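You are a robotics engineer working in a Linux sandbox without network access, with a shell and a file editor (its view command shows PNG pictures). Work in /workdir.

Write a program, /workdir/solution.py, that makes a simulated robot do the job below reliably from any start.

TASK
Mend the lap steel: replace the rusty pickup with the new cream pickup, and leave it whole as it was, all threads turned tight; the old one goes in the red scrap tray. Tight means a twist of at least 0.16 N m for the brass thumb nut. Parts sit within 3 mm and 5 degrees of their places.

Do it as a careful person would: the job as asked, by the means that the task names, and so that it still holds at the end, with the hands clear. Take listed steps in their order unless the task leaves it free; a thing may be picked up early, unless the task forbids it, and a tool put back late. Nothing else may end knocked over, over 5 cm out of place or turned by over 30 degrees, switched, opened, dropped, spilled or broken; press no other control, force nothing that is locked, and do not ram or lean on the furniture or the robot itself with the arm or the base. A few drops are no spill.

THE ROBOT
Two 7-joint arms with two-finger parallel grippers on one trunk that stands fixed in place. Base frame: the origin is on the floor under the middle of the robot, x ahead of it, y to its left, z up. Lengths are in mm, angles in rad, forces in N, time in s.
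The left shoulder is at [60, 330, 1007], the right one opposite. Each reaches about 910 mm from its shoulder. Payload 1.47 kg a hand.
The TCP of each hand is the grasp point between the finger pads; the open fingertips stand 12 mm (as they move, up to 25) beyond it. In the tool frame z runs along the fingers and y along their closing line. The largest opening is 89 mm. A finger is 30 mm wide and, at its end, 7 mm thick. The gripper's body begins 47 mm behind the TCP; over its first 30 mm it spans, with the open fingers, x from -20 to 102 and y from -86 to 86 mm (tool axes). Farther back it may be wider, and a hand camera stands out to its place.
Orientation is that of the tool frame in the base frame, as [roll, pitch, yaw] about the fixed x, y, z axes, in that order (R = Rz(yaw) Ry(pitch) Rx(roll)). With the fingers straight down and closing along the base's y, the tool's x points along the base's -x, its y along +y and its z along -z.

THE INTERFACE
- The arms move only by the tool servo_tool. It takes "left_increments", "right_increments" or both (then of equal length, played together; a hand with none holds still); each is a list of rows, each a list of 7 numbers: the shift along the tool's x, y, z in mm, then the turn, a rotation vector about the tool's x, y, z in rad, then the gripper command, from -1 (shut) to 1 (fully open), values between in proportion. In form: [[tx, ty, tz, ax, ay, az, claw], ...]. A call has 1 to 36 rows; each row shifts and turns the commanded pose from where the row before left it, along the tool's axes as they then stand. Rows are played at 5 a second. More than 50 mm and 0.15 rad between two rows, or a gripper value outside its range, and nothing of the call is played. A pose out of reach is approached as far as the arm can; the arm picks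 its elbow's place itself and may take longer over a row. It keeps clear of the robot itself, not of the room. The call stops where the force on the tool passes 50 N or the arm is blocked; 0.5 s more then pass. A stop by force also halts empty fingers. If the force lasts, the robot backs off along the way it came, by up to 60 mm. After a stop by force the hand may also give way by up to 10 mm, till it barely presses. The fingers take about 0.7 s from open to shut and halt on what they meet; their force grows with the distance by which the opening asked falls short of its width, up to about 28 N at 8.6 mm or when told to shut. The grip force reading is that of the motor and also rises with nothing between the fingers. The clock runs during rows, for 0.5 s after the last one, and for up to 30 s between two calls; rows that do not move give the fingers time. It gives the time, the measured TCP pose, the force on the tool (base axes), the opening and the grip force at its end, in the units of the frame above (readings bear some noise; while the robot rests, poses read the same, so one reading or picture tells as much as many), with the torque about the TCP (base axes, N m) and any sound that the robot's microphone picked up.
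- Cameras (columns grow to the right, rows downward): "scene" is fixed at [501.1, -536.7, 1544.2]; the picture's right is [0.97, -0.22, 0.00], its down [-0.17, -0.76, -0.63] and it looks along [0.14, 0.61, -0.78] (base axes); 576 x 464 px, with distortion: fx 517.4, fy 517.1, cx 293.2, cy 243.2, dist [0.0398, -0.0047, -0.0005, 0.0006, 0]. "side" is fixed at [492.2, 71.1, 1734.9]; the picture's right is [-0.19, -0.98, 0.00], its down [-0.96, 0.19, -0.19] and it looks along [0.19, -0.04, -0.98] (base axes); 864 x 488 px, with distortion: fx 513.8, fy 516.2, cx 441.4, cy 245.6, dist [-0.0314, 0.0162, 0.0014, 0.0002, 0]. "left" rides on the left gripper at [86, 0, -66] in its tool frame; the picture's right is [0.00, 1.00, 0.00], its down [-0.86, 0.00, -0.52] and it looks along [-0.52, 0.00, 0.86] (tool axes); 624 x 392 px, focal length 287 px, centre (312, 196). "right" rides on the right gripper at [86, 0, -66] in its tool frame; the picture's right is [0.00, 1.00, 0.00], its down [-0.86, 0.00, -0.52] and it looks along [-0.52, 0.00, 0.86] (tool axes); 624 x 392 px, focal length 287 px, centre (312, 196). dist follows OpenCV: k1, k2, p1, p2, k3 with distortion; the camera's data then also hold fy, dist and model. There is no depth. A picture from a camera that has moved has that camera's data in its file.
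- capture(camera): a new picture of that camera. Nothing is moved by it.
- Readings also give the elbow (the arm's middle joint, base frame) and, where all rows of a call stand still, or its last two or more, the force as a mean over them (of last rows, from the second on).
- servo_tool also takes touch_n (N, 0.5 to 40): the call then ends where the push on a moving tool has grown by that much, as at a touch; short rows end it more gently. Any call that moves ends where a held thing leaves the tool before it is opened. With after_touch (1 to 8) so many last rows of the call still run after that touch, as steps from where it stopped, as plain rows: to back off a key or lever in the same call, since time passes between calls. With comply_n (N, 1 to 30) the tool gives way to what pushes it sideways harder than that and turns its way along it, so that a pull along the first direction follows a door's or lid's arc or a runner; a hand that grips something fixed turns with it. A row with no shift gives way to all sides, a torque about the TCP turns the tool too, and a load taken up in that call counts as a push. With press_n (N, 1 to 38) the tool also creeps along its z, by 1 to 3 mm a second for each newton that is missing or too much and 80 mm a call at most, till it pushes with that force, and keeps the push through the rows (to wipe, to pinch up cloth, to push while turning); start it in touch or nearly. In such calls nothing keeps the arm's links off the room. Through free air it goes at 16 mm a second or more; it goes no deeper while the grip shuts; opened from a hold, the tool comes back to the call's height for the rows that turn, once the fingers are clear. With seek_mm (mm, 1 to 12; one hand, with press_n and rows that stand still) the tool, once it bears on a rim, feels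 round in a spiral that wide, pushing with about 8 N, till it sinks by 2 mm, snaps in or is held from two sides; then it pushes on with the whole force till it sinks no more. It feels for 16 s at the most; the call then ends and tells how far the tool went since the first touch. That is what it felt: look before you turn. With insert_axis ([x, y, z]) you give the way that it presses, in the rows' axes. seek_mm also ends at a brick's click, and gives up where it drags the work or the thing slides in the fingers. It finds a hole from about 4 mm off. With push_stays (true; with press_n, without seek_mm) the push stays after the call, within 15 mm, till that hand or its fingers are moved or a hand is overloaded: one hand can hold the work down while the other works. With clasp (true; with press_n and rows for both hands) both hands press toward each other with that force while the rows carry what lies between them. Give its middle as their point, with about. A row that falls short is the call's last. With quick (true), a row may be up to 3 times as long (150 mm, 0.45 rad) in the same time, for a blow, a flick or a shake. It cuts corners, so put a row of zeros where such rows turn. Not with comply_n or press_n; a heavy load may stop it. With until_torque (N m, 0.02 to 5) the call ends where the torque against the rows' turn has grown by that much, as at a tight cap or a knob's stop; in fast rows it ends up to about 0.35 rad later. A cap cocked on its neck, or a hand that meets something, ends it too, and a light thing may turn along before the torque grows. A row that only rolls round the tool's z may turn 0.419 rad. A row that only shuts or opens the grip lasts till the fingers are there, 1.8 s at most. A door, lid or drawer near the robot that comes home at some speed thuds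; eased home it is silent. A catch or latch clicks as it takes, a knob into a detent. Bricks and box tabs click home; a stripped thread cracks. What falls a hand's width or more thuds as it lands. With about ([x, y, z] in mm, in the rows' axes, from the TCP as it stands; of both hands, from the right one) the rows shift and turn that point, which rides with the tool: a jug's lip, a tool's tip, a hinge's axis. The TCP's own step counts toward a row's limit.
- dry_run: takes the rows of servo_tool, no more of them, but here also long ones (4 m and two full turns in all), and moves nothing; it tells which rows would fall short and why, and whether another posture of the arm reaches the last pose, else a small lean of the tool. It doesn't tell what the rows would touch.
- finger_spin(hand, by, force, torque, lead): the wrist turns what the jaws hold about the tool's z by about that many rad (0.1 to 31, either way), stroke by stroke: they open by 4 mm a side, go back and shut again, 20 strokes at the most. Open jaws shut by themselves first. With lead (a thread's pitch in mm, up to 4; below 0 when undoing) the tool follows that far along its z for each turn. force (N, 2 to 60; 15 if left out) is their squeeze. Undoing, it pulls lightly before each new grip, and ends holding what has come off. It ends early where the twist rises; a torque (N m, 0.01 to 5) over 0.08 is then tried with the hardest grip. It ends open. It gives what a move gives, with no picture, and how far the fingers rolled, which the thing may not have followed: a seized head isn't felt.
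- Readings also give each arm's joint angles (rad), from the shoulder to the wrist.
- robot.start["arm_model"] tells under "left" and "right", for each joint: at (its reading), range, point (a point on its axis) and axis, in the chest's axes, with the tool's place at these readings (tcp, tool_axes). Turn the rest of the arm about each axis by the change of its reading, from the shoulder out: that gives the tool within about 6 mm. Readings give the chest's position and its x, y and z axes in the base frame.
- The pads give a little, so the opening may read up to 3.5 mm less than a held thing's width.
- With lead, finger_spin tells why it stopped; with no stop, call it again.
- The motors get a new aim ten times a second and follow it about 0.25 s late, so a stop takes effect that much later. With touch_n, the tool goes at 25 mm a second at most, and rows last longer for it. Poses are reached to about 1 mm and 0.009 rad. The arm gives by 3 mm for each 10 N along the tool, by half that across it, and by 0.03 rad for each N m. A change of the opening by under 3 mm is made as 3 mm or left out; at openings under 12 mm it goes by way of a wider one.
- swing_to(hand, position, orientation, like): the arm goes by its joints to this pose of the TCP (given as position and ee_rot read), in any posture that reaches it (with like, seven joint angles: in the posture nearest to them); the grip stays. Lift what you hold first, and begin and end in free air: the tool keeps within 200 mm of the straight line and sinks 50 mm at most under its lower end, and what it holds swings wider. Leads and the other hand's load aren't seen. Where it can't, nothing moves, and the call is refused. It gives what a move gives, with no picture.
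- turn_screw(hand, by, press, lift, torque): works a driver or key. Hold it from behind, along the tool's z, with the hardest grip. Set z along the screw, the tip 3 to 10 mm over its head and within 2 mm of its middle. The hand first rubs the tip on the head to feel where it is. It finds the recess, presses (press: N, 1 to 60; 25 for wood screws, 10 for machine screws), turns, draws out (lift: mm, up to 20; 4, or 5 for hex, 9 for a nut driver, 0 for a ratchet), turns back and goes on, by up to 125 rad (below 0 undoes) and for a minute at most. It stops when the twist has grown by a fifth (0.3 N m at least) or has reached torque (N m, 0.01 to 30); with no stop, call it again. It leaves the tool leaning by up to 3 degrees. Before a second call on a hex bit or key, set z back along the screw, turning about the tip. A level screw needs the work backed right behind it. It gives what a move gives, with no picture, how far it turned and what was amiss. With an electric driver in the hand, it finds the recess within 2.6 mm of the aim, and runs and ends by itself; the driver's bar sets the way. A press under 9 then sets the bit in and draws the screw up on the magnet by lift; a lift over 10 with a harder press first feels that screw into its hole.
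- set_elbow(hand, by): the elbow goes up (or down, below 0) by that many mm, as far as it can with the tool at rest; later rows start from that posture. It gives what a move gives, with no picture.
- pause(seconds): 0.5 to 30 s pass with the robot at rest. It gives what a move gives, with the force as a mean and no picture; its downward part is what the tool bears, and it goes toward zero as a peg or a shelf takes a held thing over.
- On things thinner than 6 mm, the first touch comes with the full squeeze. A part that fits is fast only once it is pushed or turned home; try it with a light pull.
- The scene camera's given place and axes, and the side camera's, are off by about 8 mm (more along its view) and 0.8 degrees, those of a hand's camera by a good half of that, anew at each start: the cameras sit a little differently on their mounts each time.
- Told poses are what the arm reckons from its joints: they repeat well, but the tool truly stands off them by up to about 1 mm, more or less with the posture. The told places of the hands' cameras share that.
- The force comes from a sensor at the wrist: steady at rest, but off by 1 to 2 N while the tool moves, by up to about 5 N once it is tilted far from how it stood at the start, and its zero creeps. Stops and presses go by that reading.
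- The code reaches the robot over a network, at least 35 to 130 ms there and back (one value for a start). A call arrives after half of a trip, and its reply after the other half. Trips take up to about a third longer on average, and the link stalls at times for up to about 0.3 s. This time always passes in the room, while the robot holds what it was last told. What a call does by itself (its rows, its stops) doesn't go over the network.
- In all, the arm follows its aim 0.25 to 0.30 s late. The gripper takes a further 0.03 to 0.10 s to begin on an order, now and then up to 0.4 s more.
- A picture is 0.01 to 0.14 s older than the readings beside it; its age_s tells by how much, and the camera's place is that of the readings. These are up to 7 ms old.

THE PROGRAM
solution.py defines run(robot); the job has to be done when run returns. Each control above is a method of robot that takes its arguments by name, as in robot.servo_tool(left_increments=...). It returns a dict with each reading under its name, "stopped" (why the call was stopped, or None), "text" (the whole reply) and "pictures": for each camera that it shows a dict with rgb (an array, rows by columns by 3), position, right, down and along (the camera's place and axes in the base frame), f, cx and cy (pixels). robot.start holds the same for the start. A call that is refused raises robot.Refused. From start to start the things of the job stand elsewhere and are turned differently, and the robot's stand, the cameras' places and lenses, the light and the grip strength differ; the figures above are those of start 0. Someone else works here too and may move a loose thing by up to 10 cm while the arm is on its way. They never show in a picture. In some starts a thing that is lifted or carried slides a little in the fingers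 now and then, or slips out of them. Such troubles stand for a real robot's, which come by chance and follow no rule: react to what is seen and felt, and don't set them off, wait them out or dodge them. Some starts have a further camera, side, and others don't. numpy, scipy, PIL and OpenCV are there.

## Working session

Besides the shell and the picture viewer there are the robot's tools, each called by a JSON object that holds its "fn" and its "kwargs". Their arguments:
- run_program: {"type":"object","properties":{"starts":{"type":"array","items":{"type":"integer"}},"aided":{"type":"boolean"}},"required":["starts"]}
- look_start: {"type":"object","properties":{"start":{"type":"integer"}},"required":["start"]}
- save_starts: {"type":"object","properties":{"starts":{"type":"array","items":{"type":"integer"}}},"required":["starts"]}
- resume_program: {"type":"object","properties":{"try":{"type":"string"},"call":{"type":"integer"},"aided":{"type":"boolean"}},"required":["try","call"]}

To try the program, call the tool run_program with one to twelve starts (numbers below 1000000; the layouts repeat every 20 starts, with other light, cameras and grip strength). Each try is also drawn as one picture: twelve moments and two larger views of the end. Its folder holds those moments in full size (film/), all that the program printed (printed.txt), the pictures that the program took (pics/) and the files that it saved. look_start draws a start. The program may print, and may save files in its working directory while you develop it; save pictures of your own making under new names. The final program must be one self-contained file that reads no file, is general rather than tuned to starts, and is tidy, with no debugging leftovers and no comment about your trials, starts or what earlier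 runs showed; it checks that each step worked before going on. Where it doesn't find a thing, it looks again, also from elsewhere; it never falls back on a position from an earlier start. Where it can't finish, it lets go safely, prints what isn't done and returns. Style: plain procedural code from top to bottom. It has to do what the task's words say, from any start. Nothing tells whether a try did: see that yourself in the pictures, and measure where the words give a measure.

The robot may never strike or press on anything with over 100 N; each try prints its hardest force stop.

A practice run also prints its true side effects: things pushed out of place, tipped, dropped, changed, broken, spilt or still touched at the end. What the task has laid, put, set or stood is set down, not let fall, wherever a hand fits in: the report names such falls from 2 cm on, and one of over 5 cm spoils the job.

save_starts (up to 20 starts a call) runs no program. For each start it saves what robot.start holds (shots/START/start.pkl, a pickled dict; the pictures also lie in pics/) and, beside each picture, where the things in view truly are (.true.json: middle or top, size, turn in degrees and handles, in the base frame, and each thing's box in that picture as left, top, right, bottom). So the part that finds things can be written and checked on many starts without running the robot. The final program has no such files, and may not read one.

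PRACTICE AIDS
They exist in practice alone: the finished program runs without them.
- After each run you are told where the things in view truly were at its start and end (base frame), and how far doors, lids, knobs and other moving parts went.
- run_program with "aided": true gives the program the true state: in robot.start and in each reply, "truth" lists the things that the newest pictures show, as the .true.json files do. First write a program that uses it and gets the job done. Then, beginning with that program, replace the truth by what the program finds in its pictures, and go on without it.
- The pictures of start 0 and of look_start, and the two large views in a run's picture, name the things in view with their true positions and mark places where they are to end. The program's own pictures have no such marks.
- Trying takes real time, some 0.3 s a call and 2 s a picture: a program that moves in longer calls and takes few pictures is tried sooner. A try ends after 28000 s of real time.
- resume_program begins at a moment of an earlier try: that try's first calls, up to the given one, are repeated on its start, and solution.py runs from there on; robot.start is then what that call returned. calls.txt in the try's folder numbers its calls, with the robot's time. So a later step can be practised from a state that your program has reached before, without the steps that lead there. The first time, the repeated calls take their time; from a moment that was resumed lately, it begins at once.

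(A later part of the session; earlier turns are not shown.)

```bash
cd /workdir && cat dev/build.sh && dev/build.sh && diff solution.py good/v1.py && echo SAME && wc -l solution.py && sed -n 1,330p solution.py
```

```text
#!/bin/bash
cd /workdir; cat src/a_models.py src/b_vision.py src/c_arms.py src/d_seeing.py src/e_job.py "$@" > solution.py && python3 -m py_compile solution.py && wc -l solution.py
1455 solution.py
SAME
1455 solution.py
"""Swaps the lap steel's rusty pickup for the cream one.

Nut off, hand rest off, old pickup into the tray; then new pickup, hand rest and nut on again.
Things are found by their colour and placed exactly by laying a model's edges on the picture of a
hand camera. Poses are 4 x 4 matrices in the base frame; lengths are in mm, angles in rad.
"""
from contextlib import suppress
from functools import cache
from itertools import product
from types import SimpleNamespace

import cv2
import numpy as np
from scipy.optimize import least_squares
from scipy.spatial import ConvexHull
from scipy.spatial.transform import Rotation

TABLE = 740.0
UP = np.array([0.0, 0.0, 1.0])


class Setback(Exception):
    """A step did not work and may be tried again."""


# ---------------------------------------------------------------- frames

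def frame(place=(0, 0, 0), turn=(0, 0, 0)):
    """A pose from a place and a rotation (matrix or rotation vector)."""
    pose = np.eye(4)
    pose[:3, :3] = turn if np.ndim(turn) == 2 else Rotation.from_rotvec(turn).as_matrix()
    pose[:3, 3] = place
    return pose


def inverse(pose):
    return np.linalg.inv(pose)


def apply(pose, points):
    return np.asarray(points) @ pose[:3, :3].T + pose[:3, 3]


def raised(pose, height):
    return frame(height * UP) @ pose


def rotation_vector(pose):
    return Rotation.from_matrix(pose[:3, :3]).as_rotvec()


def distance(a, b):
    return np.linalg.norm(a[:3, 3] - b[:3, 3])


def angle_between(a, b):
    return np.linalg.norm(rotation_vector(inverse(a) @ b))


def heading(pose):
    return np.arctan2(pose[1, 0], pose[0, 0])


def roll_of(pose):
    """The part of a rotation that goes round z."""
    return np.arctan2(pose[1, 0] - pose[0, 1], pose[0, 0] + pose[1, 1])


def tilt(pose):
    return np.arccos(np.clip(pose[2, 2], -1, 1))


def wrap(angle, period=2 * np.pi):
    return (angle + period / 2) % period - period / 2


# ---------------------------------------------------------------- the things
# A shape is a list of (convex solid, material), lowest first; a solid is an array of its corners.
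# Edges within one material are not looked for, nor are those of material 0, which only hides.

def block(x0, x1, y0, y1, z0, z1, corner=0.0, bevel=0.0):
    """A box with rounded upright edges and bevelled level ones."""
    arc = np.linspace(0, np.pi / 2, 7)
    points = []
    for inset, rise in ((bevel, 0), (0.3 * bevel, 0.3 * bevel), (0, bevel)):
        radius = max(corner - inset, 0)
        points += [(x + sx * (radius * np.cos(a) - radius - inset), y + sy * (radius * np.sin(a) - radius - inset), z)
                   for x, sx in ((x0, -1), (x1, 1)) for y, sy in ((y0, -1), (y1, 1))
                   for z in (z0 + rise, z1 - rise) for a in arc]
    return np.unique(np.round(points, 3), axis=0)


def disc(x, y, radius, z0, z1):
    return block(x - radius, x + radius, y - radius, y + radius, z0, z1, radius)


def body_piece(stations):
    """A stretch of the guitar's body, from (place along it, half width) pairs."""
    return np.array([(side * (half - inset), y - inset * (y > 100), z) for y, half in stations
                     for side in (-1, 1) for z, inset in ((0, 1.5), (-1.5, 0), (-40, 0), (-42, 2))])


def sheet_piece(profile):
    """A stretch of the hand rest's bent sheet, from (place along it, height) pairs."""
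    return np.array([(x, y, z) for x, z in profile for y in (-18.1, 18.1)])


STRINGS = 10.5 * (np.arange(6) - 2.5)
BOUT = ((-100, 69.1), (-55, 80.9), (-40, 84.5), (-25, 86.4), (55, 86.4), (66, 85), (80, 81.4), (92, 76.3),
        (102, 68.9), (109, 59.5), (113.6, 45), (115.1, 22.5))
NECK = ((-100, 69.1), (-140, 57.9), (-170, 53.3), (-200, 50), (-280, 44.5), (-400, 38.6), (-540, 38), (-678, 42))
BEND = np.array([(39 + r * np.cos(a), 16 + r * np.sin(a)) for a in np.linspace(0, np.pi / 2, 5) for r in (7, 9)])

# The guitar's origin is the middle of the pocket's mouth, with y toward the bridge.
GUITAR = ([(body_piece(BOUT), 1)]
          + [(body_piece(NECK[n:n + 2]), 1) for n in range(len(NECK) - 1)]
          + [(block(-29.3 + n / 4, 29.3 - n / 4, -155.7 - 95 * n, -60.7 - 95 * n, 0, 2.6), 2) for n in range(5)]
          + [(block(-36.9, 36.9, 46, 88.1, 0, 2.4), 3)]
          + [(disc(x, 74.1, 1.65, 2.4, 2.4), 4) for x in STRINGS]
          + [(block(-38, 38, 40, 50, 0, 15), 0)]
          + [(disc(x, 0, 3, 0, 10), 0) for x in (-64, 64)]
          + [(disc(x, 62, 9.6, 0, 12), 5) for x in (-61.1, 61.1)])
# The other origins are the middles of the things' feet, with x along their length.
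PICKUP = [(block(-36.1, 36.1, -12.2, 12.2, 0, 22.2, 4.1, 2.6), 1)] + [(disc(x, 0, 2.4, 22.7, 22.7), 2) for x in STRINGS]
REST = ([(block(46, 75.3, -18.1, 18.1, 0, 2, 4) * (side, 1, 1), 1) for side in (-1, 1)]
        + [(disc(x, 0, 3, 2, 2), 2) for x in (-64, 64)]
        + [(sheet_piece(profile) * (side, 1, 1), 1) for side in (-1, 1)
           for profile in (((46, 0), (48, 0), (46, 16), (48, 16)), BEND)]
        + [(sheet_piece(((-40, 23), (-40, 25), (40, 23), (40, 25))), 1)])
NUT = [(disc(0, 0, 9.1, 0, 3.4), 1), (disc(0, 0, 5, 3.4, 27), 1), (disc(0, 0, 12.1, 27, 37.1), 1)]
TRAY = [(np.vstack([block(-68, 68, -48, 48, 0, 0, 7), block(-70, 70, -50, 50, 26, 31, 8.5, 2.4)]), 1)]
TRAY_WALLS = [wall * (side, side, 1) for side in (-1, 1)
              for wall in (block(66, 70, -50, 50, 0, 31), block(-70, 70, 46, 50, 0, 31))]
POCKET_MOUTH, POCKET_DEPTH = block(-37, 37, -13, 13, 0, 0), 10


def skin(pieces, count):
    """Points spread evenly over the faces of convex solids, and their normals, each as long as its share of area."""
    hulls = [ConvexHull(piece) for piece in pieces if np.linalg.matrix_rank(piece - piece[0], 0.01) == 3]
    triangles = np.vstack([hull.points[hull.simplices] for hull in hulls])
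    normals = np.vstack([hull.equations[:, :3] for hull in hulls])
    areas = np.linalg.norm(np.cross(triangles[:, 1] - triangles[:, 0], triangles[:, 2] - triangles[:, 0]), axis=1) / 2
    picks = np.searchsorted(np.cumsum(areas), (np.arange(count) + 0.5) * areas.sum() / count)
    shares = np.random.default_rng(0).dirichlet((1, 1, 1), count)
    return (triangles[picks] * shares[..., None]).sum(1), normals[picks] * areas.sum() / count


# A colour is log(red / green) and log(green / blue), less those of the table's top, and their spreads.
TEAL, WOOD = (0, 0, 0.17, 0.2), (0.88, 0.38, 0.22, 0.2)
# A part is held by its width, with the TCP at one of its holds above its foot. It rights itself from a tilt up
# to steady; on its side it lies rolled by side. Its pinches are the other ways to take it: the closing axis, the
# width there and the point between the pads.
PICKUP_WAYS = dict(shape=PICKUP, period=np.pi, width=24, holds=[36.5], seat=frame(-POCKET_DEPTH * UP),
                   steady=0.45, side=np.pi / 2,
                   pinches=[((1, 0, 0), 72, (0, 0, 11))]
                   + [(axis, width, (x, 0, 11)) for axis, width in (((0, 1, 0), 24), (UP, 22)) for x in (-20, 0, 20)])
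THINGS = {
    "guitar": SimpleNamespace(shape=GUITAR, colour=WOOD, period=2 * np.pi),
    "tray": SimpleNamespace(shape=TRAY, colour=(1.3, 0.08, 0.45, 0.15), period=np.pi),
    "old pickup": SimpleNamespace(colour=(0.9, 0.45, 0.3, 0.28), **PICKUP_WAYS),
    "new pickup": SimpleNamespace(colour=(0.48, 0.25, 0.14, 0.14), **PICKUP_WAYS),
    "hand rest": SimpleNamespace(shape=REST, colour=(0.43, 0.04, 0.14, 0.11), period=np.pi, width=36, holds=[33, 39],
                                 seat=frame(), steady=0.2, side=np.pi / 2,
                                 pinches=[((0, 1, 0), 36, (x, 0, 21)) for x in (-30, 0, 30)]),
    "nut": SimpleNamespace(shape=NUT, colour=(0.62, 0.7, 0.28, 0.3), period=0, width=24, holds=[49.5],
                           seat=frame((-64, 0, 2)), steady=0.08, side=1.47,
                           pinches=[(UP, 37, (0, 0, 18.5))]
                           + [((np.cos(a), np.sin(a), 0), 24, (0, 0, 31)) for a in np.arange(16) * np.pi / 16]),
}
PARTS = ("old pickup", "new pickup", "hand rest", "nut")


def solids(name, pose=np.eye(4)):
    pieces = TRAY_WALLS if name == "tray" else [solid for solid, _ in THINGS[name].shape]
    return [apply(pose, piece) for piece in pieces]


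@cache
def own_corners(name):
    return np.vstack(solids(name))


def corners(name, pose=np.eye(4)):
    return apply(pose, own_corners(name))


def middle(name, pose=np.eye(4)):
    points = corners(name)
    return apply(pose, (points.min(0) + points.max(0)) / 2)


def rolled(name, pose, angle):
    """The pose turned about the thing's own x, through its middle."""
    return pose @ frame(middle(name), (angle, 0, 0)) @ frame(-middle(name))


def twin(name, pose, like):
    """The same pose of a symmetric thing, turned about its own z to be nearest to another pose."""
    between, period = inverse(pose) @ like, THINGS[name].period
    turn = roll_of(between)
    return pose @ frame(turn=(turn - wrap(turn, period) if period else turn) * UP)


# ---------------------------------------------------------------- pictures

CAMERA_ON_TOOL = frame((86.43, 0, -66.85), [[0, -0.85636, -0.51638], [1, 0, 0], [0, -0.51638, 0.85636]])


def fingertip(opening):
    """How far the fingers reach beyond the TCP."""
    return 24.5 - 12.5 * (opening / 89) ** 3


def finger_solids(opening, margin=0.0):
    tip, gap = fingertip(opening) + margin, opening / 2 - 0.7 * margin
    pieces = (block(-15 - margin, 15 + margin, gap, gap + 7.5 + 1.7 * margin, -20, tip),
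              block(-15, 15, gap, gap + 15, -20, tip - 8),
              block(-18, 18, gap, gap + 21, -45, tip - 24), block(-18, 18, gap + 10, 80, -55, tip - 60))
    return [piece * (1, side, 1) for piece in pieces for side in (-1, 1)]


def make_view(picture, mount=np.eye(4), opening=None):
    """A picture as lightness and colour against the table's top, with its camera and blind parts."""
    rgb, f, cx, cy = (picture[key] for key in ("rgb", "f", "cx", "cy"))
    if "dist" in picture:
        lens = np.array([[f, 0, cx], [0, picture.get("fy", f), cy], [0, 0, 1]])
        ideal = np.array([[f, 0, cx], [0, f, cy], [0, 0, 1]])
        rgb = cv2.undistort(rgb, lens, np.array(picture["dist"], float), None, ideal)
    logs = np.log(cv2.GaussianBlur(rgb.astype(np.float32), (0, 0), 0.7) + 6)
    colour = np.dstack([logs.mean(2), logs[..., 0] - logs[..., 1], logs[..., 1] - logs[..., 2]])
    top = colour[(colour[..., 1] < -0.2) & (colour[..., 0] > 3.6)]
    colour -= np.median(top, axis=0) if len(top) > 500 else np.float32([4.5, -0.41, 0])
    told = frame(picture["position"], np.array([picture[key] for key in ("right", "down", "along")]).T)
    view = SimpleNamespace(colour=colour, f=f, centre=np.array([cx, cy]), told=told, camera=told @ mount,
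                           tool=told @ inverse(CAMERA_ON_TOOL), blind=np.zeros(rgb.shape[:2], np.uint8))
    if opening is not None:
        for solid in finger_solids(opening, 1.5):
            paint(view.blind, view, apply(view.tool, solid), 255)
    return view


def project(view, points, camera=None):
    seen = apply(inverse(view.camera if camera is None else camera), points)
    return seen[..., :2] / np.maximum(seen[..., 2:], 1) * view.f + view.centre


def fill_hull(canvas, pixels, value):
    """Fills the convex hull of the pixels and gives the indices of its corners."""
    hull = cv2.convexHull(pixels.astype(np.float32), returnPoints=False).ravel()
    cv2.fillConvexPoly(canvas, np.round(pixels[hull] * 16).astype(np.int32), value, shift=4)
    return hull


def paint(canvas, view, solid, value):
    if apply(inverse(view.camera), solid)[:, 2].min() > 15:
        return fill_hull(canvas, project(view, solid), value)
    return None


def sample(image, pixels, outside=0, method=cv2.INTER_LINEAR):
    return cv2.remap(image, pixels.astype(np.float32), None, method, borderValue=(outside,) * 4)


def likeness(view, colour):
    """From 0 to 1 for each pixel: how well it matches the colour."""
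    away = (((view.colour[..., 1:] - np.float32(colour[:2])) / np.float32(colour[2:])) ** 2).sum(2)
    return 1 / (1 + away ** 2)


def render(shape, pose, view):
    """For each pixel the number of the solid that it shows (255: hidden), and the solids' outlines."""
    layer = np.zeros_like(view.blind)
    eye = apply(inverse(pose), view.camera[:3, 3])
    hulls = []
    for n, (solid, _) in enumerate(shape):
        turned_away = np.ptp(solid[:, 2]) == 0 and eye[2] - solid[0, 2] < 0.3 * np.linalg.norm(eye - solid[0])
        hulls.append(None if turned_away else paint(layer, view, apply(pose, solid), n + 1))
    return np.maximum(layer, view.blind), hulls


def material_table(shape):
    return np.array([0] + [material for _, material in shape] + [0] * (255 - len(shape)))


def edge_points(shape, pose, view):
    """Points along those edges of a shape that the view should show, their normals and materials."""
    layer, hulls = render(shape, pose, view)
    material_of = material_table(shape)
    found = [np.zeros((0, 6))]
    for n, ((solid, material), hull) in enumerate(zip(shape, hulls)):
        if hull is None or not material:
            continue
        ring = solid[np.append(hull, hull[0])]
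        sides = np.diff(project(view, apply(pose, ring)), axis=0)
        lengths = np.linalg.norm(sides, axis=1) + 1e-9
        ends = np.append(0, np.cumsum(lengths))
        at = np.arange(1e-10, min(ends[-1], 6000), 3.0)
        side = np.searchsorted(ends, at) - 1
        points = ring[side] + (ring[side + 1] - ring[side]) * ((at - ends[side]) / lengths[side])[:, None]
        normals = sides[side][:, ::-1] * (1, -1) / lengths[side, None]
        lines = project(view, apply(pose, points))[:, None] + normals[:, None] * np.array([[-3], [0], [2], [4]])
        across = sample(layer, lines, 255, cv2.INTER_NEAREST)
        on, beyond = across[:, 1], across[:, 2]
        keep = (across.max(1) < 255) & (beyond <= n) & (material_of[beyond] != material)
        keep &= (on <= n + 1) | (material_of[on] == material)
        found.append(np.c_[points, normals, np.full(len(at), material)][keep])
    found = np.vstack(found)
    return found[:, :3], found[:, 3:5], found[:, 5]


def edge_strength(view, pixels, normals, reach):
    """How strongly the picture changes along each normal, in half-pixel steps out to the reach."""
    steps = np.arange(-2 * reach - 2, 2 * reach + 3) / 2
    lines = pixels[:, None] + normals[:, None] * steps[:, None]
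    along = normals[:, None, ::-1] * (1, -1)
    profile = sum(sample(view.colour, lines + k * along, np.nan) for k in (-1, 0, 1)) / 3
    change = (profile[:, 4:] - profile[:, :-4]) * np.float32([0.5, 1, 0.7])
    return np.nan_to_num(np.linalg.norm(change, axis=2))


def nearest_edges(view, pixels, normals, width):
    """For each point, how many pixels along its normal a strong near edge lies, and its strength."""
    strength = edge_strength(view, pixels, normals, 5)
    before, middle, after = strength[:, :-2], strength[:, 1:-1], strength[:, 2:]
    at = np.arange(-9, 10) / 2
    merit = middle * ((middle >= before) & (middle > after)) * np.exp(-0.5 * (at / width) ** 2)
    best = np.arange(len(pixels)), merit.argmax(1)
    fraction = (after - before)[best] / (2 * (2 * middle - before - after)[best] + 1e-6)
    return at[best[1]] + np.clip(fraction, -1, 1) / 2, middle[best]
```

```bash
cd /workdir && sed -n 330,720p solution.py
```

```text
def nudged(pose, axes, change):
    """The pose shifted along the given axes and turned round them."""
    turn = Rotation.from_rotvec(axes @ change[3:]).as_matrix()
    return frame(pose[:3, 3] + axes @ change[:3], turn @ pose[:3, :3])


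def fit(shape, guess, views, slack, axes):
    """Lays a shape's edges on the pictures'. slack is how far off the guess may be along and round the axes.

    Two rounds of random trials get near; three of robust least squares finish. The support is the
    share of the shape's visible edges that the pictures bear out.
    """
    slack = np.asarray(slack, float) + 1e-6
    change = np.zeros(6)
    dice = np.random.default_rng(0)
    for spread, width in ((1, 2.5), (0.3, 1.2), (0, 2.5), (0, 1.5), (0, 1.2)):
        pose = nudged(guess, axes, change * slack)
        shifted = [nudged(guess, axes, (change + unit / 100) * slack) for unit in np.eye(6)]
        seen = []
        for view in views:
            points, normals, materials = edge_points(shape, pose, view)
            pixels = project(view, apply(pose, points))
            moves = np.array([project(view, apply(other, points)) for other in shifted]) - pixels
            if len(points):
                seen.append((view, pixels, normals, points, materials, 100 * (moves * normals).sum(2).T))
        if sum(len(item[1]) for item in seen) < 20:
            return SimpleNamespace(pose=guess, support=0.0, merit=0.0)
        pixels, normals, points, materials, slopes = (np.concatenate(column) for column in list(zip(*seen))[1:])
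        if spread:
            reach = int(min(70, 4 + 2.5 * spread * np.linalg.norm(slopes, axis=1).max()))
            strength = np.vstack([edge_strength(*item[:3], reach) for item in seen])
            strength = cv2.GaussianBlur(strength / (strength + 0.15), (0, 0), 2 * width, sigmaY=0.01)
            trials = dice.normal(size=(3000, 6)) * spread * dice.uniform(0, 1, (3000, 1)) ** 0.3
            columns = np.clip(np.round(2 * (slopes @ trials.T + reach)).astype(int), 0, 4 * reach)
            change = change + trials[np.take_along_axis(strength, columns, 1).mean(0).argmax()]
            continue
        offset, strength = np.hstack([nearest_edges(*item[:3], width) for item in seen])
        swell = 0.4 * (materials[:, None] == np.unique(materials))  # blur widens or narrows each material
        system = np.c_[slopes, swell]
        prior = np.append(change, np.zeros(swell.shape[1]))
        step = np.zeros(len(prior))
        for _ in range(8):
            weight = strength ** 2 / (strength ** 2 + 0.01) / (1 + ((offset - system @ step) / (0.4 * width)) ** 2)
            step = np.linalg.solve(system.T @ (system * weight[:, None]) + np.eye(len(prior)),
                                   system.T @ (weight * offset) - prior)
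        change = change + step[:6]
    good = (abs(offset - system @ step) < 1) & (strength > 0.07)
    targets = pixels + normals * (offset - swell @ step[6:])[:, None]
    return SimpleNamespace(pose=nudged(guess, axes, change * slack), support=good.mean(),
                           merit=good.sum() - (~good).sum(), marks=good[materials == 2],
                           points=points[good], normals=normals[good], targets=targets[good])


def colour_share(name, shape, pose, view):
    """How well the thing's place in the picture shows the thing's colour."""
    inside = material_table(shape)[render(shape, pose, view)[0]] == 1
    return likeness(view, THINGS[name].colour)[inside].mean() if inside.any() else 0.0


# ---------------------------------------------------------------- the table from above

CELL = 3.0
PLAN = np.dstack(np.meshgrid(np.arange(380, 1100, CELL), np.arange(-900, 1000, CELL)))


def cell_of(points):
    return (np.asarray(points)[..., :2] - PLAN[0, 0]) / CELL


def from_above(view, image, height):
    """An image of this view as it would lie on a level plane; 0 where the camera does not see."""
    pixels = project(view, np.dstack([PLAN, np.full(PLAN.shape[:2], height)]))
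    return sample(image * (view.blind == 0), np.clip(pixels, -10, 10000))


def spot(name, view):
    """Where the thing's colour and outline stand out most on the table: how much (up to 2), and the pose."""
    thing, points = THINGS[name], corners(name)
    level = frame((TABLE - points[:, 2].min()) * UP)
    height = TABLE + 0.65 * np.ptp(points[:, 2])
    contrast = from_above(view, likeness(view, thing.colour) - likeness(view, TEAL), height)
    radius = int(np.linalg.norm(points[:, :2], axis=1).max() / CELL) + 6
    best = 0.0, level
    for yaw in np.arange(0, thing.period or 0.01, min(0.17, 8 / radius)):
        pose = frame(turn=yaw * UP) @ level
        layer = np.zeros((2 * radius + 1,) * 2, np.uint8)
        for solid, material in thing.shape:
            fill_hull(layer, apply(pose, solid)[:, :2] / CELL + radius, 1 if material == 1 or name != "guitar" else 2)
        ring = cv2.dilate(layer, np.ones((11, 11))).astype(bool) & ~cv2.dilate(layer, np.ones((3, 3))).astype(bool)
        stencil = (layer == 1) / (layer == 1).sum() - ring / ring.sum()
        _, score, _, (column, row) = cv2.minMaxLoc(cv2.filter2D(contrast, -1, stencil, borderType=cv2.BORDER_CONSTANT))
        if score > best[0]:
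            best = score, frame((*PLAN[row, column], 0)) @ pose
    return best


# ---------------------------------------------------------------- the arms

HANDS = ("left", "right")
HANG = frame(turn=np.diag([1.0, -1.0, -1.0]))  # fingers down, camera on the +x side
HAND_BODY = [block(-20, 30, -86, 86, -77, -47), block(30, 102, -40, 40, -100, -47), disc(0, 0, 48, -250, -90)]
TRAVEL_HEIGHT = TABLE + 135
CLEARANCE = 9
OPEN = 89
EASY_POSTURE = [0, 0.3, 0, 1.8, 0, 1.1, 0]  # elbow up and forward, no joint near its stop


def begin(robot):
    """All that the program keeps track of."""
    job = SimpleNamespace(robot=robot, reading=robot.start, arms={}, worker=None, places={}, lost=set(), doubted=set(),
                          seated={"old pickup", "hand rest", "nut"}, bare=np.zeros(PLAN.shape[:2], bool))
    for hand in HANDS:
        shoulder = np.add(robot.start["chest position"], robot.start["arm_model"][hand]["point"][0])
        job.arms[hand] = SimpleNamespace(shoulder=shoulder, aim=tool_pose(job, hand), opening=OPEN,
                                         mount=np.eye(4), held=None, grip=None, width=0)
    return job


def tool_pose(job, hand):
    return frame(job.reading[hand + "_position"], Rotation.from_euler("xyz", job.reading[hand + "_ee_rot"]).as_matrix())


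def outward(job, hand, place):
    """The direction from the shoulder to a place."""
    x, y = place[:2] - job.arms[hand].shoulder[:2]
    return np.arctan2(y, x)


def nearest_hands(job, place):
    return sorted(HANDS, key=lambda hand: np.linalg.norm(place - job.arms[hand].shoulder))


def within_reach(job, hand, pose):
    """The wrist lies 247 mm behind the TCP and 76 mm aside; the arm must not be quite stretched."""
    wrist = apply(pose, (0, 0, -247)) - job.arms[hand].shoulder
    along = wrist @ pose[:3, 2]
    return np.hypot(along, np.linalg.norm(wrist - along * pose[:3, 2]) - 76) < 634


def is_easy(job, hand, pose):
    """Whether the arm reaches a pose without straightening its wrist or winding it up."""
    facing_out = frame(turn=-outward(job, hand, pose[:3, 3]) * UP) @ pose
    return within_reach(job, hand, pose) and facing_out[0, 2] < 0.45 and abs(roll_of(facing_out @ HANG)) < 2.4


def height_map(job, without=None):
    heights = np.full(PLAN.shape[:2], TABLE, np.float32)
    known = [solid for name, pose in job.places.items() if name != without for solid in solids(name, pose)]
    for solid in sorted(known, key=lambda solid: solid[:, 2].max()):
        fill_hull(heights, cell_of(solid), float(solid[:, 2].max()))
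    return heights


def headroom(heights, points):
    """How far the points could sink before one of them met something."""
    return (points[:, 2] - sample(heights, cell_of(points)[None], TABLE, cv2.INTER_NEAREST)[0]).min()


@cache
def hand_points(opening):
    """Points all over a hand, in the tool's frame."""
    fingers = finger_solids(opening)
    return np.vstack([*fingers, skin(fingers[:4], 1200)[0], skin(fingers[4:], 400)[0], skin(HAND_BODY, 700)[0]])


def way_between(job, hand, start, goal, step):
    """The poses along a straight move that rolls the wrist the way it has room."""
    turn = inverse(start) @ goal
    roll = roll_of(turn)
    if abs(roll) > 0.3:
        joints = job.reading[hand + "_joint angles"]
        wound = (joints[4] + joints[6]) * (-1 if hand == "left" else 1)
        wound += outward(job, hand, goal[:3, 3]) - outward(job, hand, start[:3, 3])
        roll = wrap(wound + roll) - wound
    lean = rotation_vector(turn @ frame(turn=-roll * UP))
    shift = goal[:3, 3] - start[:3, 3]
    count = int(max(np.linalg.norm(shift) / step, (abs(roll) + np.linalg.norm(lean)) / 0.14)) + 1
    return [frame(share * shift) @ start @ frame(turn=share * lean) @ frame(turn=share * roll * UP)
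            for share in np.linspace(0, 1, count + 1)[1:]]


def is_holding(job, hand, width):
    return job.reading[hand + "_gripper_force"] > 8 and abs(job.reading[hand + "_opening"] - width) < 5


def follow(job, hand, poses, opening=None, **options):
    """Moves the tool through these poses. With a touch asked for, tells whether it ended so."""
    arm = job.arms[hand]
    arm.opening = arm.opening if opening is None else opening
    steps = [inverse(a) @ b for a, b in zip([arm.aim, *poses], poses)]
    rows = [[*step[:3, 3].tolist(), *rotation_vector(step).tolist(), 2 * arm.opening / OPEN - 1] for step in steps]
    for first in range(0, len(rows), 36):
        job.reading = job.robot.servo_tool(**{hand + "_increments": rows[first:first + 36]}, **options)
        if job.reading["stopped"]:
            break
    stopped, reached, goal = job.reading["stopped"], tool_pose(job, hand), poses[-1]
    aim, way = goal, (goal - arm.aim)[:3, 3]
    if stopped and way.any():
        aim = frame(way * ((reached - goal)[:3, 3] @ way) / (way @ way)) @ goal
    # The robot keeps its commanded pose between calls, and a reading is only a coarse sample of it.
    close = distance(aim, reached) < 2.5 and angle_between(aim, reached) < 0.025
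    error = np.append((reached - aim)[:3, 3], rotation_vector(reached @ inverse(aim)))
    arm.aim = nudged(aim, np.eye(3), 0.3 * error) if close else reached
    if arm.held:
        name = arm.held
        job.places[name] = reached @ inverse(arm.grip)
        if not is_holding(job, hand, arm.width):
            arm.held = None
            job.lost.add(name)
            raise Setback(f"the {name} slipped from the fingers")
    if not options and (stopped or distance(goal, reached) > 8 or angle_between(goal, reached) > 0.08):
        raise Setback(f"the {hand} arm did not get there ({stopped or 'it fell short'})")
    return bool(stopped)


def move(job, hand, goal, opening=None, step=40, **options):
    return follow(job, hand, way_between(job, hand, job.arms[hand].aim, goal, step), opening, **options)


def set_jaws(job, hand, opening):
    follow(job, hand, [job.arms[hand].aim] * 5, opening)


def spin(job, hand, **options):
    """Lets the robot turn the nut stroke by stroke; gives its reason for stopping early."""
    job.reading = job.robot.finger_spin(hand=hand, force=25, **options)
    arm = job.arms[hand]
    arm.aim = tool_pose(job, hand)
    arm.opening = 0 if is_holding(job, hand, THINGS["nut"].width) else job.reading[hand + "_opening"]
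    return job.reading["stopped"]


def go_over(job, hand, goal, opening):
    """Up, across and down; straight there if the goal is close by."""
    start = job.arms[hand].aim
    if np.linalg.norm((goal - start)[:2, 3]) > 12 or angle_between(start, goal) > 0.2:
        if start[2, 3] < TRAVEL_HEIGHT - 3:
            move(job, hand, raised(start, TRAVEL_HEIGHT - start[2, 3]), step=20)
        if goal[2, 3] < TRAVEL_HEIGHT - 3:
            move(job, hand, raised(goal, TRAVEL_HEIGHT - goal[2, 3]), opening, step=30)
    move(job, hand, goal, opening, step=30)


def is_wound_up(job, hand):
    """Whether the shoulder or the wrist has turned over, so that a joint may soon be at its stop."""
    return np.abs(job.reading[hand + "_joint angles"])[[0, 2, 4]].max() > 1.7


def go_home(job, hand):
    """Takes an empty hand out of the way, to its own side; going by the joints unwinds the arm."""
    arm = job.arms[hand]
    home = frame(arm.shoulder * (1, 1.55, 1) + (500, 0, 0)) @ HANG
    if distance(arm.aim, home) < 20 and not is_wound_up(job, hand):
        return
    with suppress(Setback):
        move(job, hand, raised(arm.aim, max(0, TRAVEL_HEIGHT + 60 - arm.aim[2, 3])), step=20)
    with suppress(job.robot.Refused):
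        job.reading = job.robot.swing_to(hand=hand, position=home[:3, 3].tolist(), orientation=[np.pi, 0, 0],
                                         like=EASY_POSTURE)
        arm.aim = tool_pose(job, hand)
    move(job, hand, home, OPEN)


def travel(job, hand, goal, opening=OPEN):
    """Takes an empty hand to a pose, over all that is on the table."""
    go_home(job, HANDS[hand == "left"])
    if is_wound_up(job, hand):
        go_home(job, hand)
    go_over(job, hand, goal, opening)


def carry(job, hand, pose):
    """Carries the held part to just above a pose, low over whatever lies on the way, so that it cannot fall far."""
    arm = job.arms[hand]
    heights = np.maximum(height_map(job, arm.held), TABLE + 31)  # the tray may have been moved into the way
    heights = cv2.dilate(heights, np.ones((3, 3)))
    part = solids(arm.held, inverse(arm.grip))
    load = np.vstack([hand_points(arm.width), skin(part, 800)[0], *part])
    way = [arm.aim, *way_between(job, hand, arm.aim, pose @ arm.grip, 10)]
    floors = [tool[2, 3] - headroom(heights, apply(tool, load)) for tool in way]
    poses = [arm.aim]
    for n, tool in enumerate(way):
        height = max(floors[max(n - 1, 0):n + 2]) + CLEARANCE
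        poses += way_between(job, hand, poses[-1], raised(tool, height - tool[2, 3]), 13)
    follow(job, hand, poses[1:])


def outlook(job, hand, place, reach, aside=0.0, lean=0.0):
    """A tool pose whose camera sees a place from so far; aside turns it from facing the shoulder."""
    away = outward(job, hand, place)
    seen_at = apply(CAMERA_ON_TOOL, (0, -0.09 * reach, reach))
    for lean in np.arange(lean, 1.0, 0.06):
        leaning = frame(place, lean * np.array([np.sin(away), -np.cos(away), 0]))
        pose = leaning @ frame(turn=(away + aside) * UP) @ HANG @ frame(-seen_at)
        if within_reach(job, hand, pose):
            break
    return pose


# ---------------------------------------------------------------- finding things

NEAR = (3, 3, 0.8, 0.002, 0.002, 0.03)
ROUGH = (12, 12, 3, 0.003, 0.003, 0.1)
FLAT = (3, 3, 2, 0.01, 0.01, 0.1)
ASKEW = (3, 3, 3, 0.1, 0.1, 0.1)


def look(job, camera):
    picture = job.robot.capture(camera=camera)["pictures"][camera]
    if camera in HANDS:
        return make_view(picture, job.arms[camera].mount, job.reading[camera + "_opening"])
    return make_view(picture)


def look_at(job, hand, place, reach, aside=0.0, lean=0.0):
    pose = outlook(job, hand, place, reach, aside, lean)
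    travel(job, hand, raised(pose, max(0, 20 - headroom(height_map(job), apply(pose, hand_points(OPEN))))))
    return look(job, hand)


def look_wide(job, hand, place):
    return look_at(job, hand, place, 400, lean=0.45)


def look_round(job, hand, place):
    """Three close views of a place, from different sides."""
    return [look_at(job, hand, place, *stand) for stand in ((190, 1.35, 0), (215, 0, 0.35), (190, -1.35, 0))]


def note_bare_table(job, view):
    """Brings the map of bare table up to date wherever no known thing is in the way."""
    known = view.blind.copy()
    for name, pose in job.places.items():
        for solid in solids(name, pose):
            paint(known, view, solid, 255)
    seen = from_above(view, np.float32(cv2.dilate(known, np.ones((11, 11))) == 0), TABLE) > 0.99
    seen &= np.linalg.norm(PLAN - view.camera[:2, 3], axis=2) < 1.6 * (view.camera[2, 3] - TABLE)
    teal = cv2.medianBlur(from_above(view, likeness(view, TEAL), TABLE), 3) > 0.3
    job.bare[seen] = teal[seen]


def note_place(job, name, pose):
    job.places[name] = pose
    job.lost.discard(name)
    if name == "guitar":
        for part in job.seated:
            job.places[part] = pose @ THINGS[part].seat


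def note_lost(job, name):
    job.lost.add(name)
    job.seated.discard(name)


def off_seat(job, name, pose):
    """How far a part is from its place on the guitar: sideways, up and in angle."""
    seat = job.places["guitar"] @ THINGS[name].seat
    off = inverse(seat) @ twin(name, pose, seat)
    return np.linalg.norm(off[:2, 3]), off[2, 3], angle_between(off, np.eye(4))


def unhidden(job, name, pose, view):
    """The view made blind wherever something else may stand in front of a thing."""
    blind, top = view.blind.copy(), corners(name, pose)[:, 2].max() if name != "guitar" else 0
    for other in set(job.places) - {name} - job.lost:
        place = job.places[other]
        centre, eye = apply(inverse(place), (middle(name, pose), view.camera[:3, 3]))
        taller = other in PARTS and corners(other, place)[:, 2].max() > top
        for solid in solids(other):
            nearest = np.clip(centre, solid.min(0), solid.max(0))
            if taller or (name in PARTS and other not in PARTS and (eye - nearest) @ (nearest - centre) > 0):
                paint(blind, view, apply(place, solid), 255)
    return SimpleNamespace(**{**vars(view), "blind": blind})


def outline_only(view):
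    """The view with all that is red made even, so that the tray's inner rim is not taken for its outer one."""
    return SimpleNamespace(**{**vars(view), "colour": np.minimum(view.colour * np.float32([0, 1, 0.5]), 0.9)})


def is_in_pocket(job, name, pose):
    return THINGS[name].shape is PICKUP and np.linalg.norm(middle(name, pose) - job.places["guitar"][:3, 3]) < 12


def proud_of_pocket(job, pose):
    """A pickup's shape, less what the pocket hides of it."""
    floor = (-np.inf, -np.inf, job.places["guitar"][2, 3])
    return [(apply(inverse(pose), np.maximum(apply(pose, PICKUP[0][0]), floor)), 1), *PICKUP[1:]]
```

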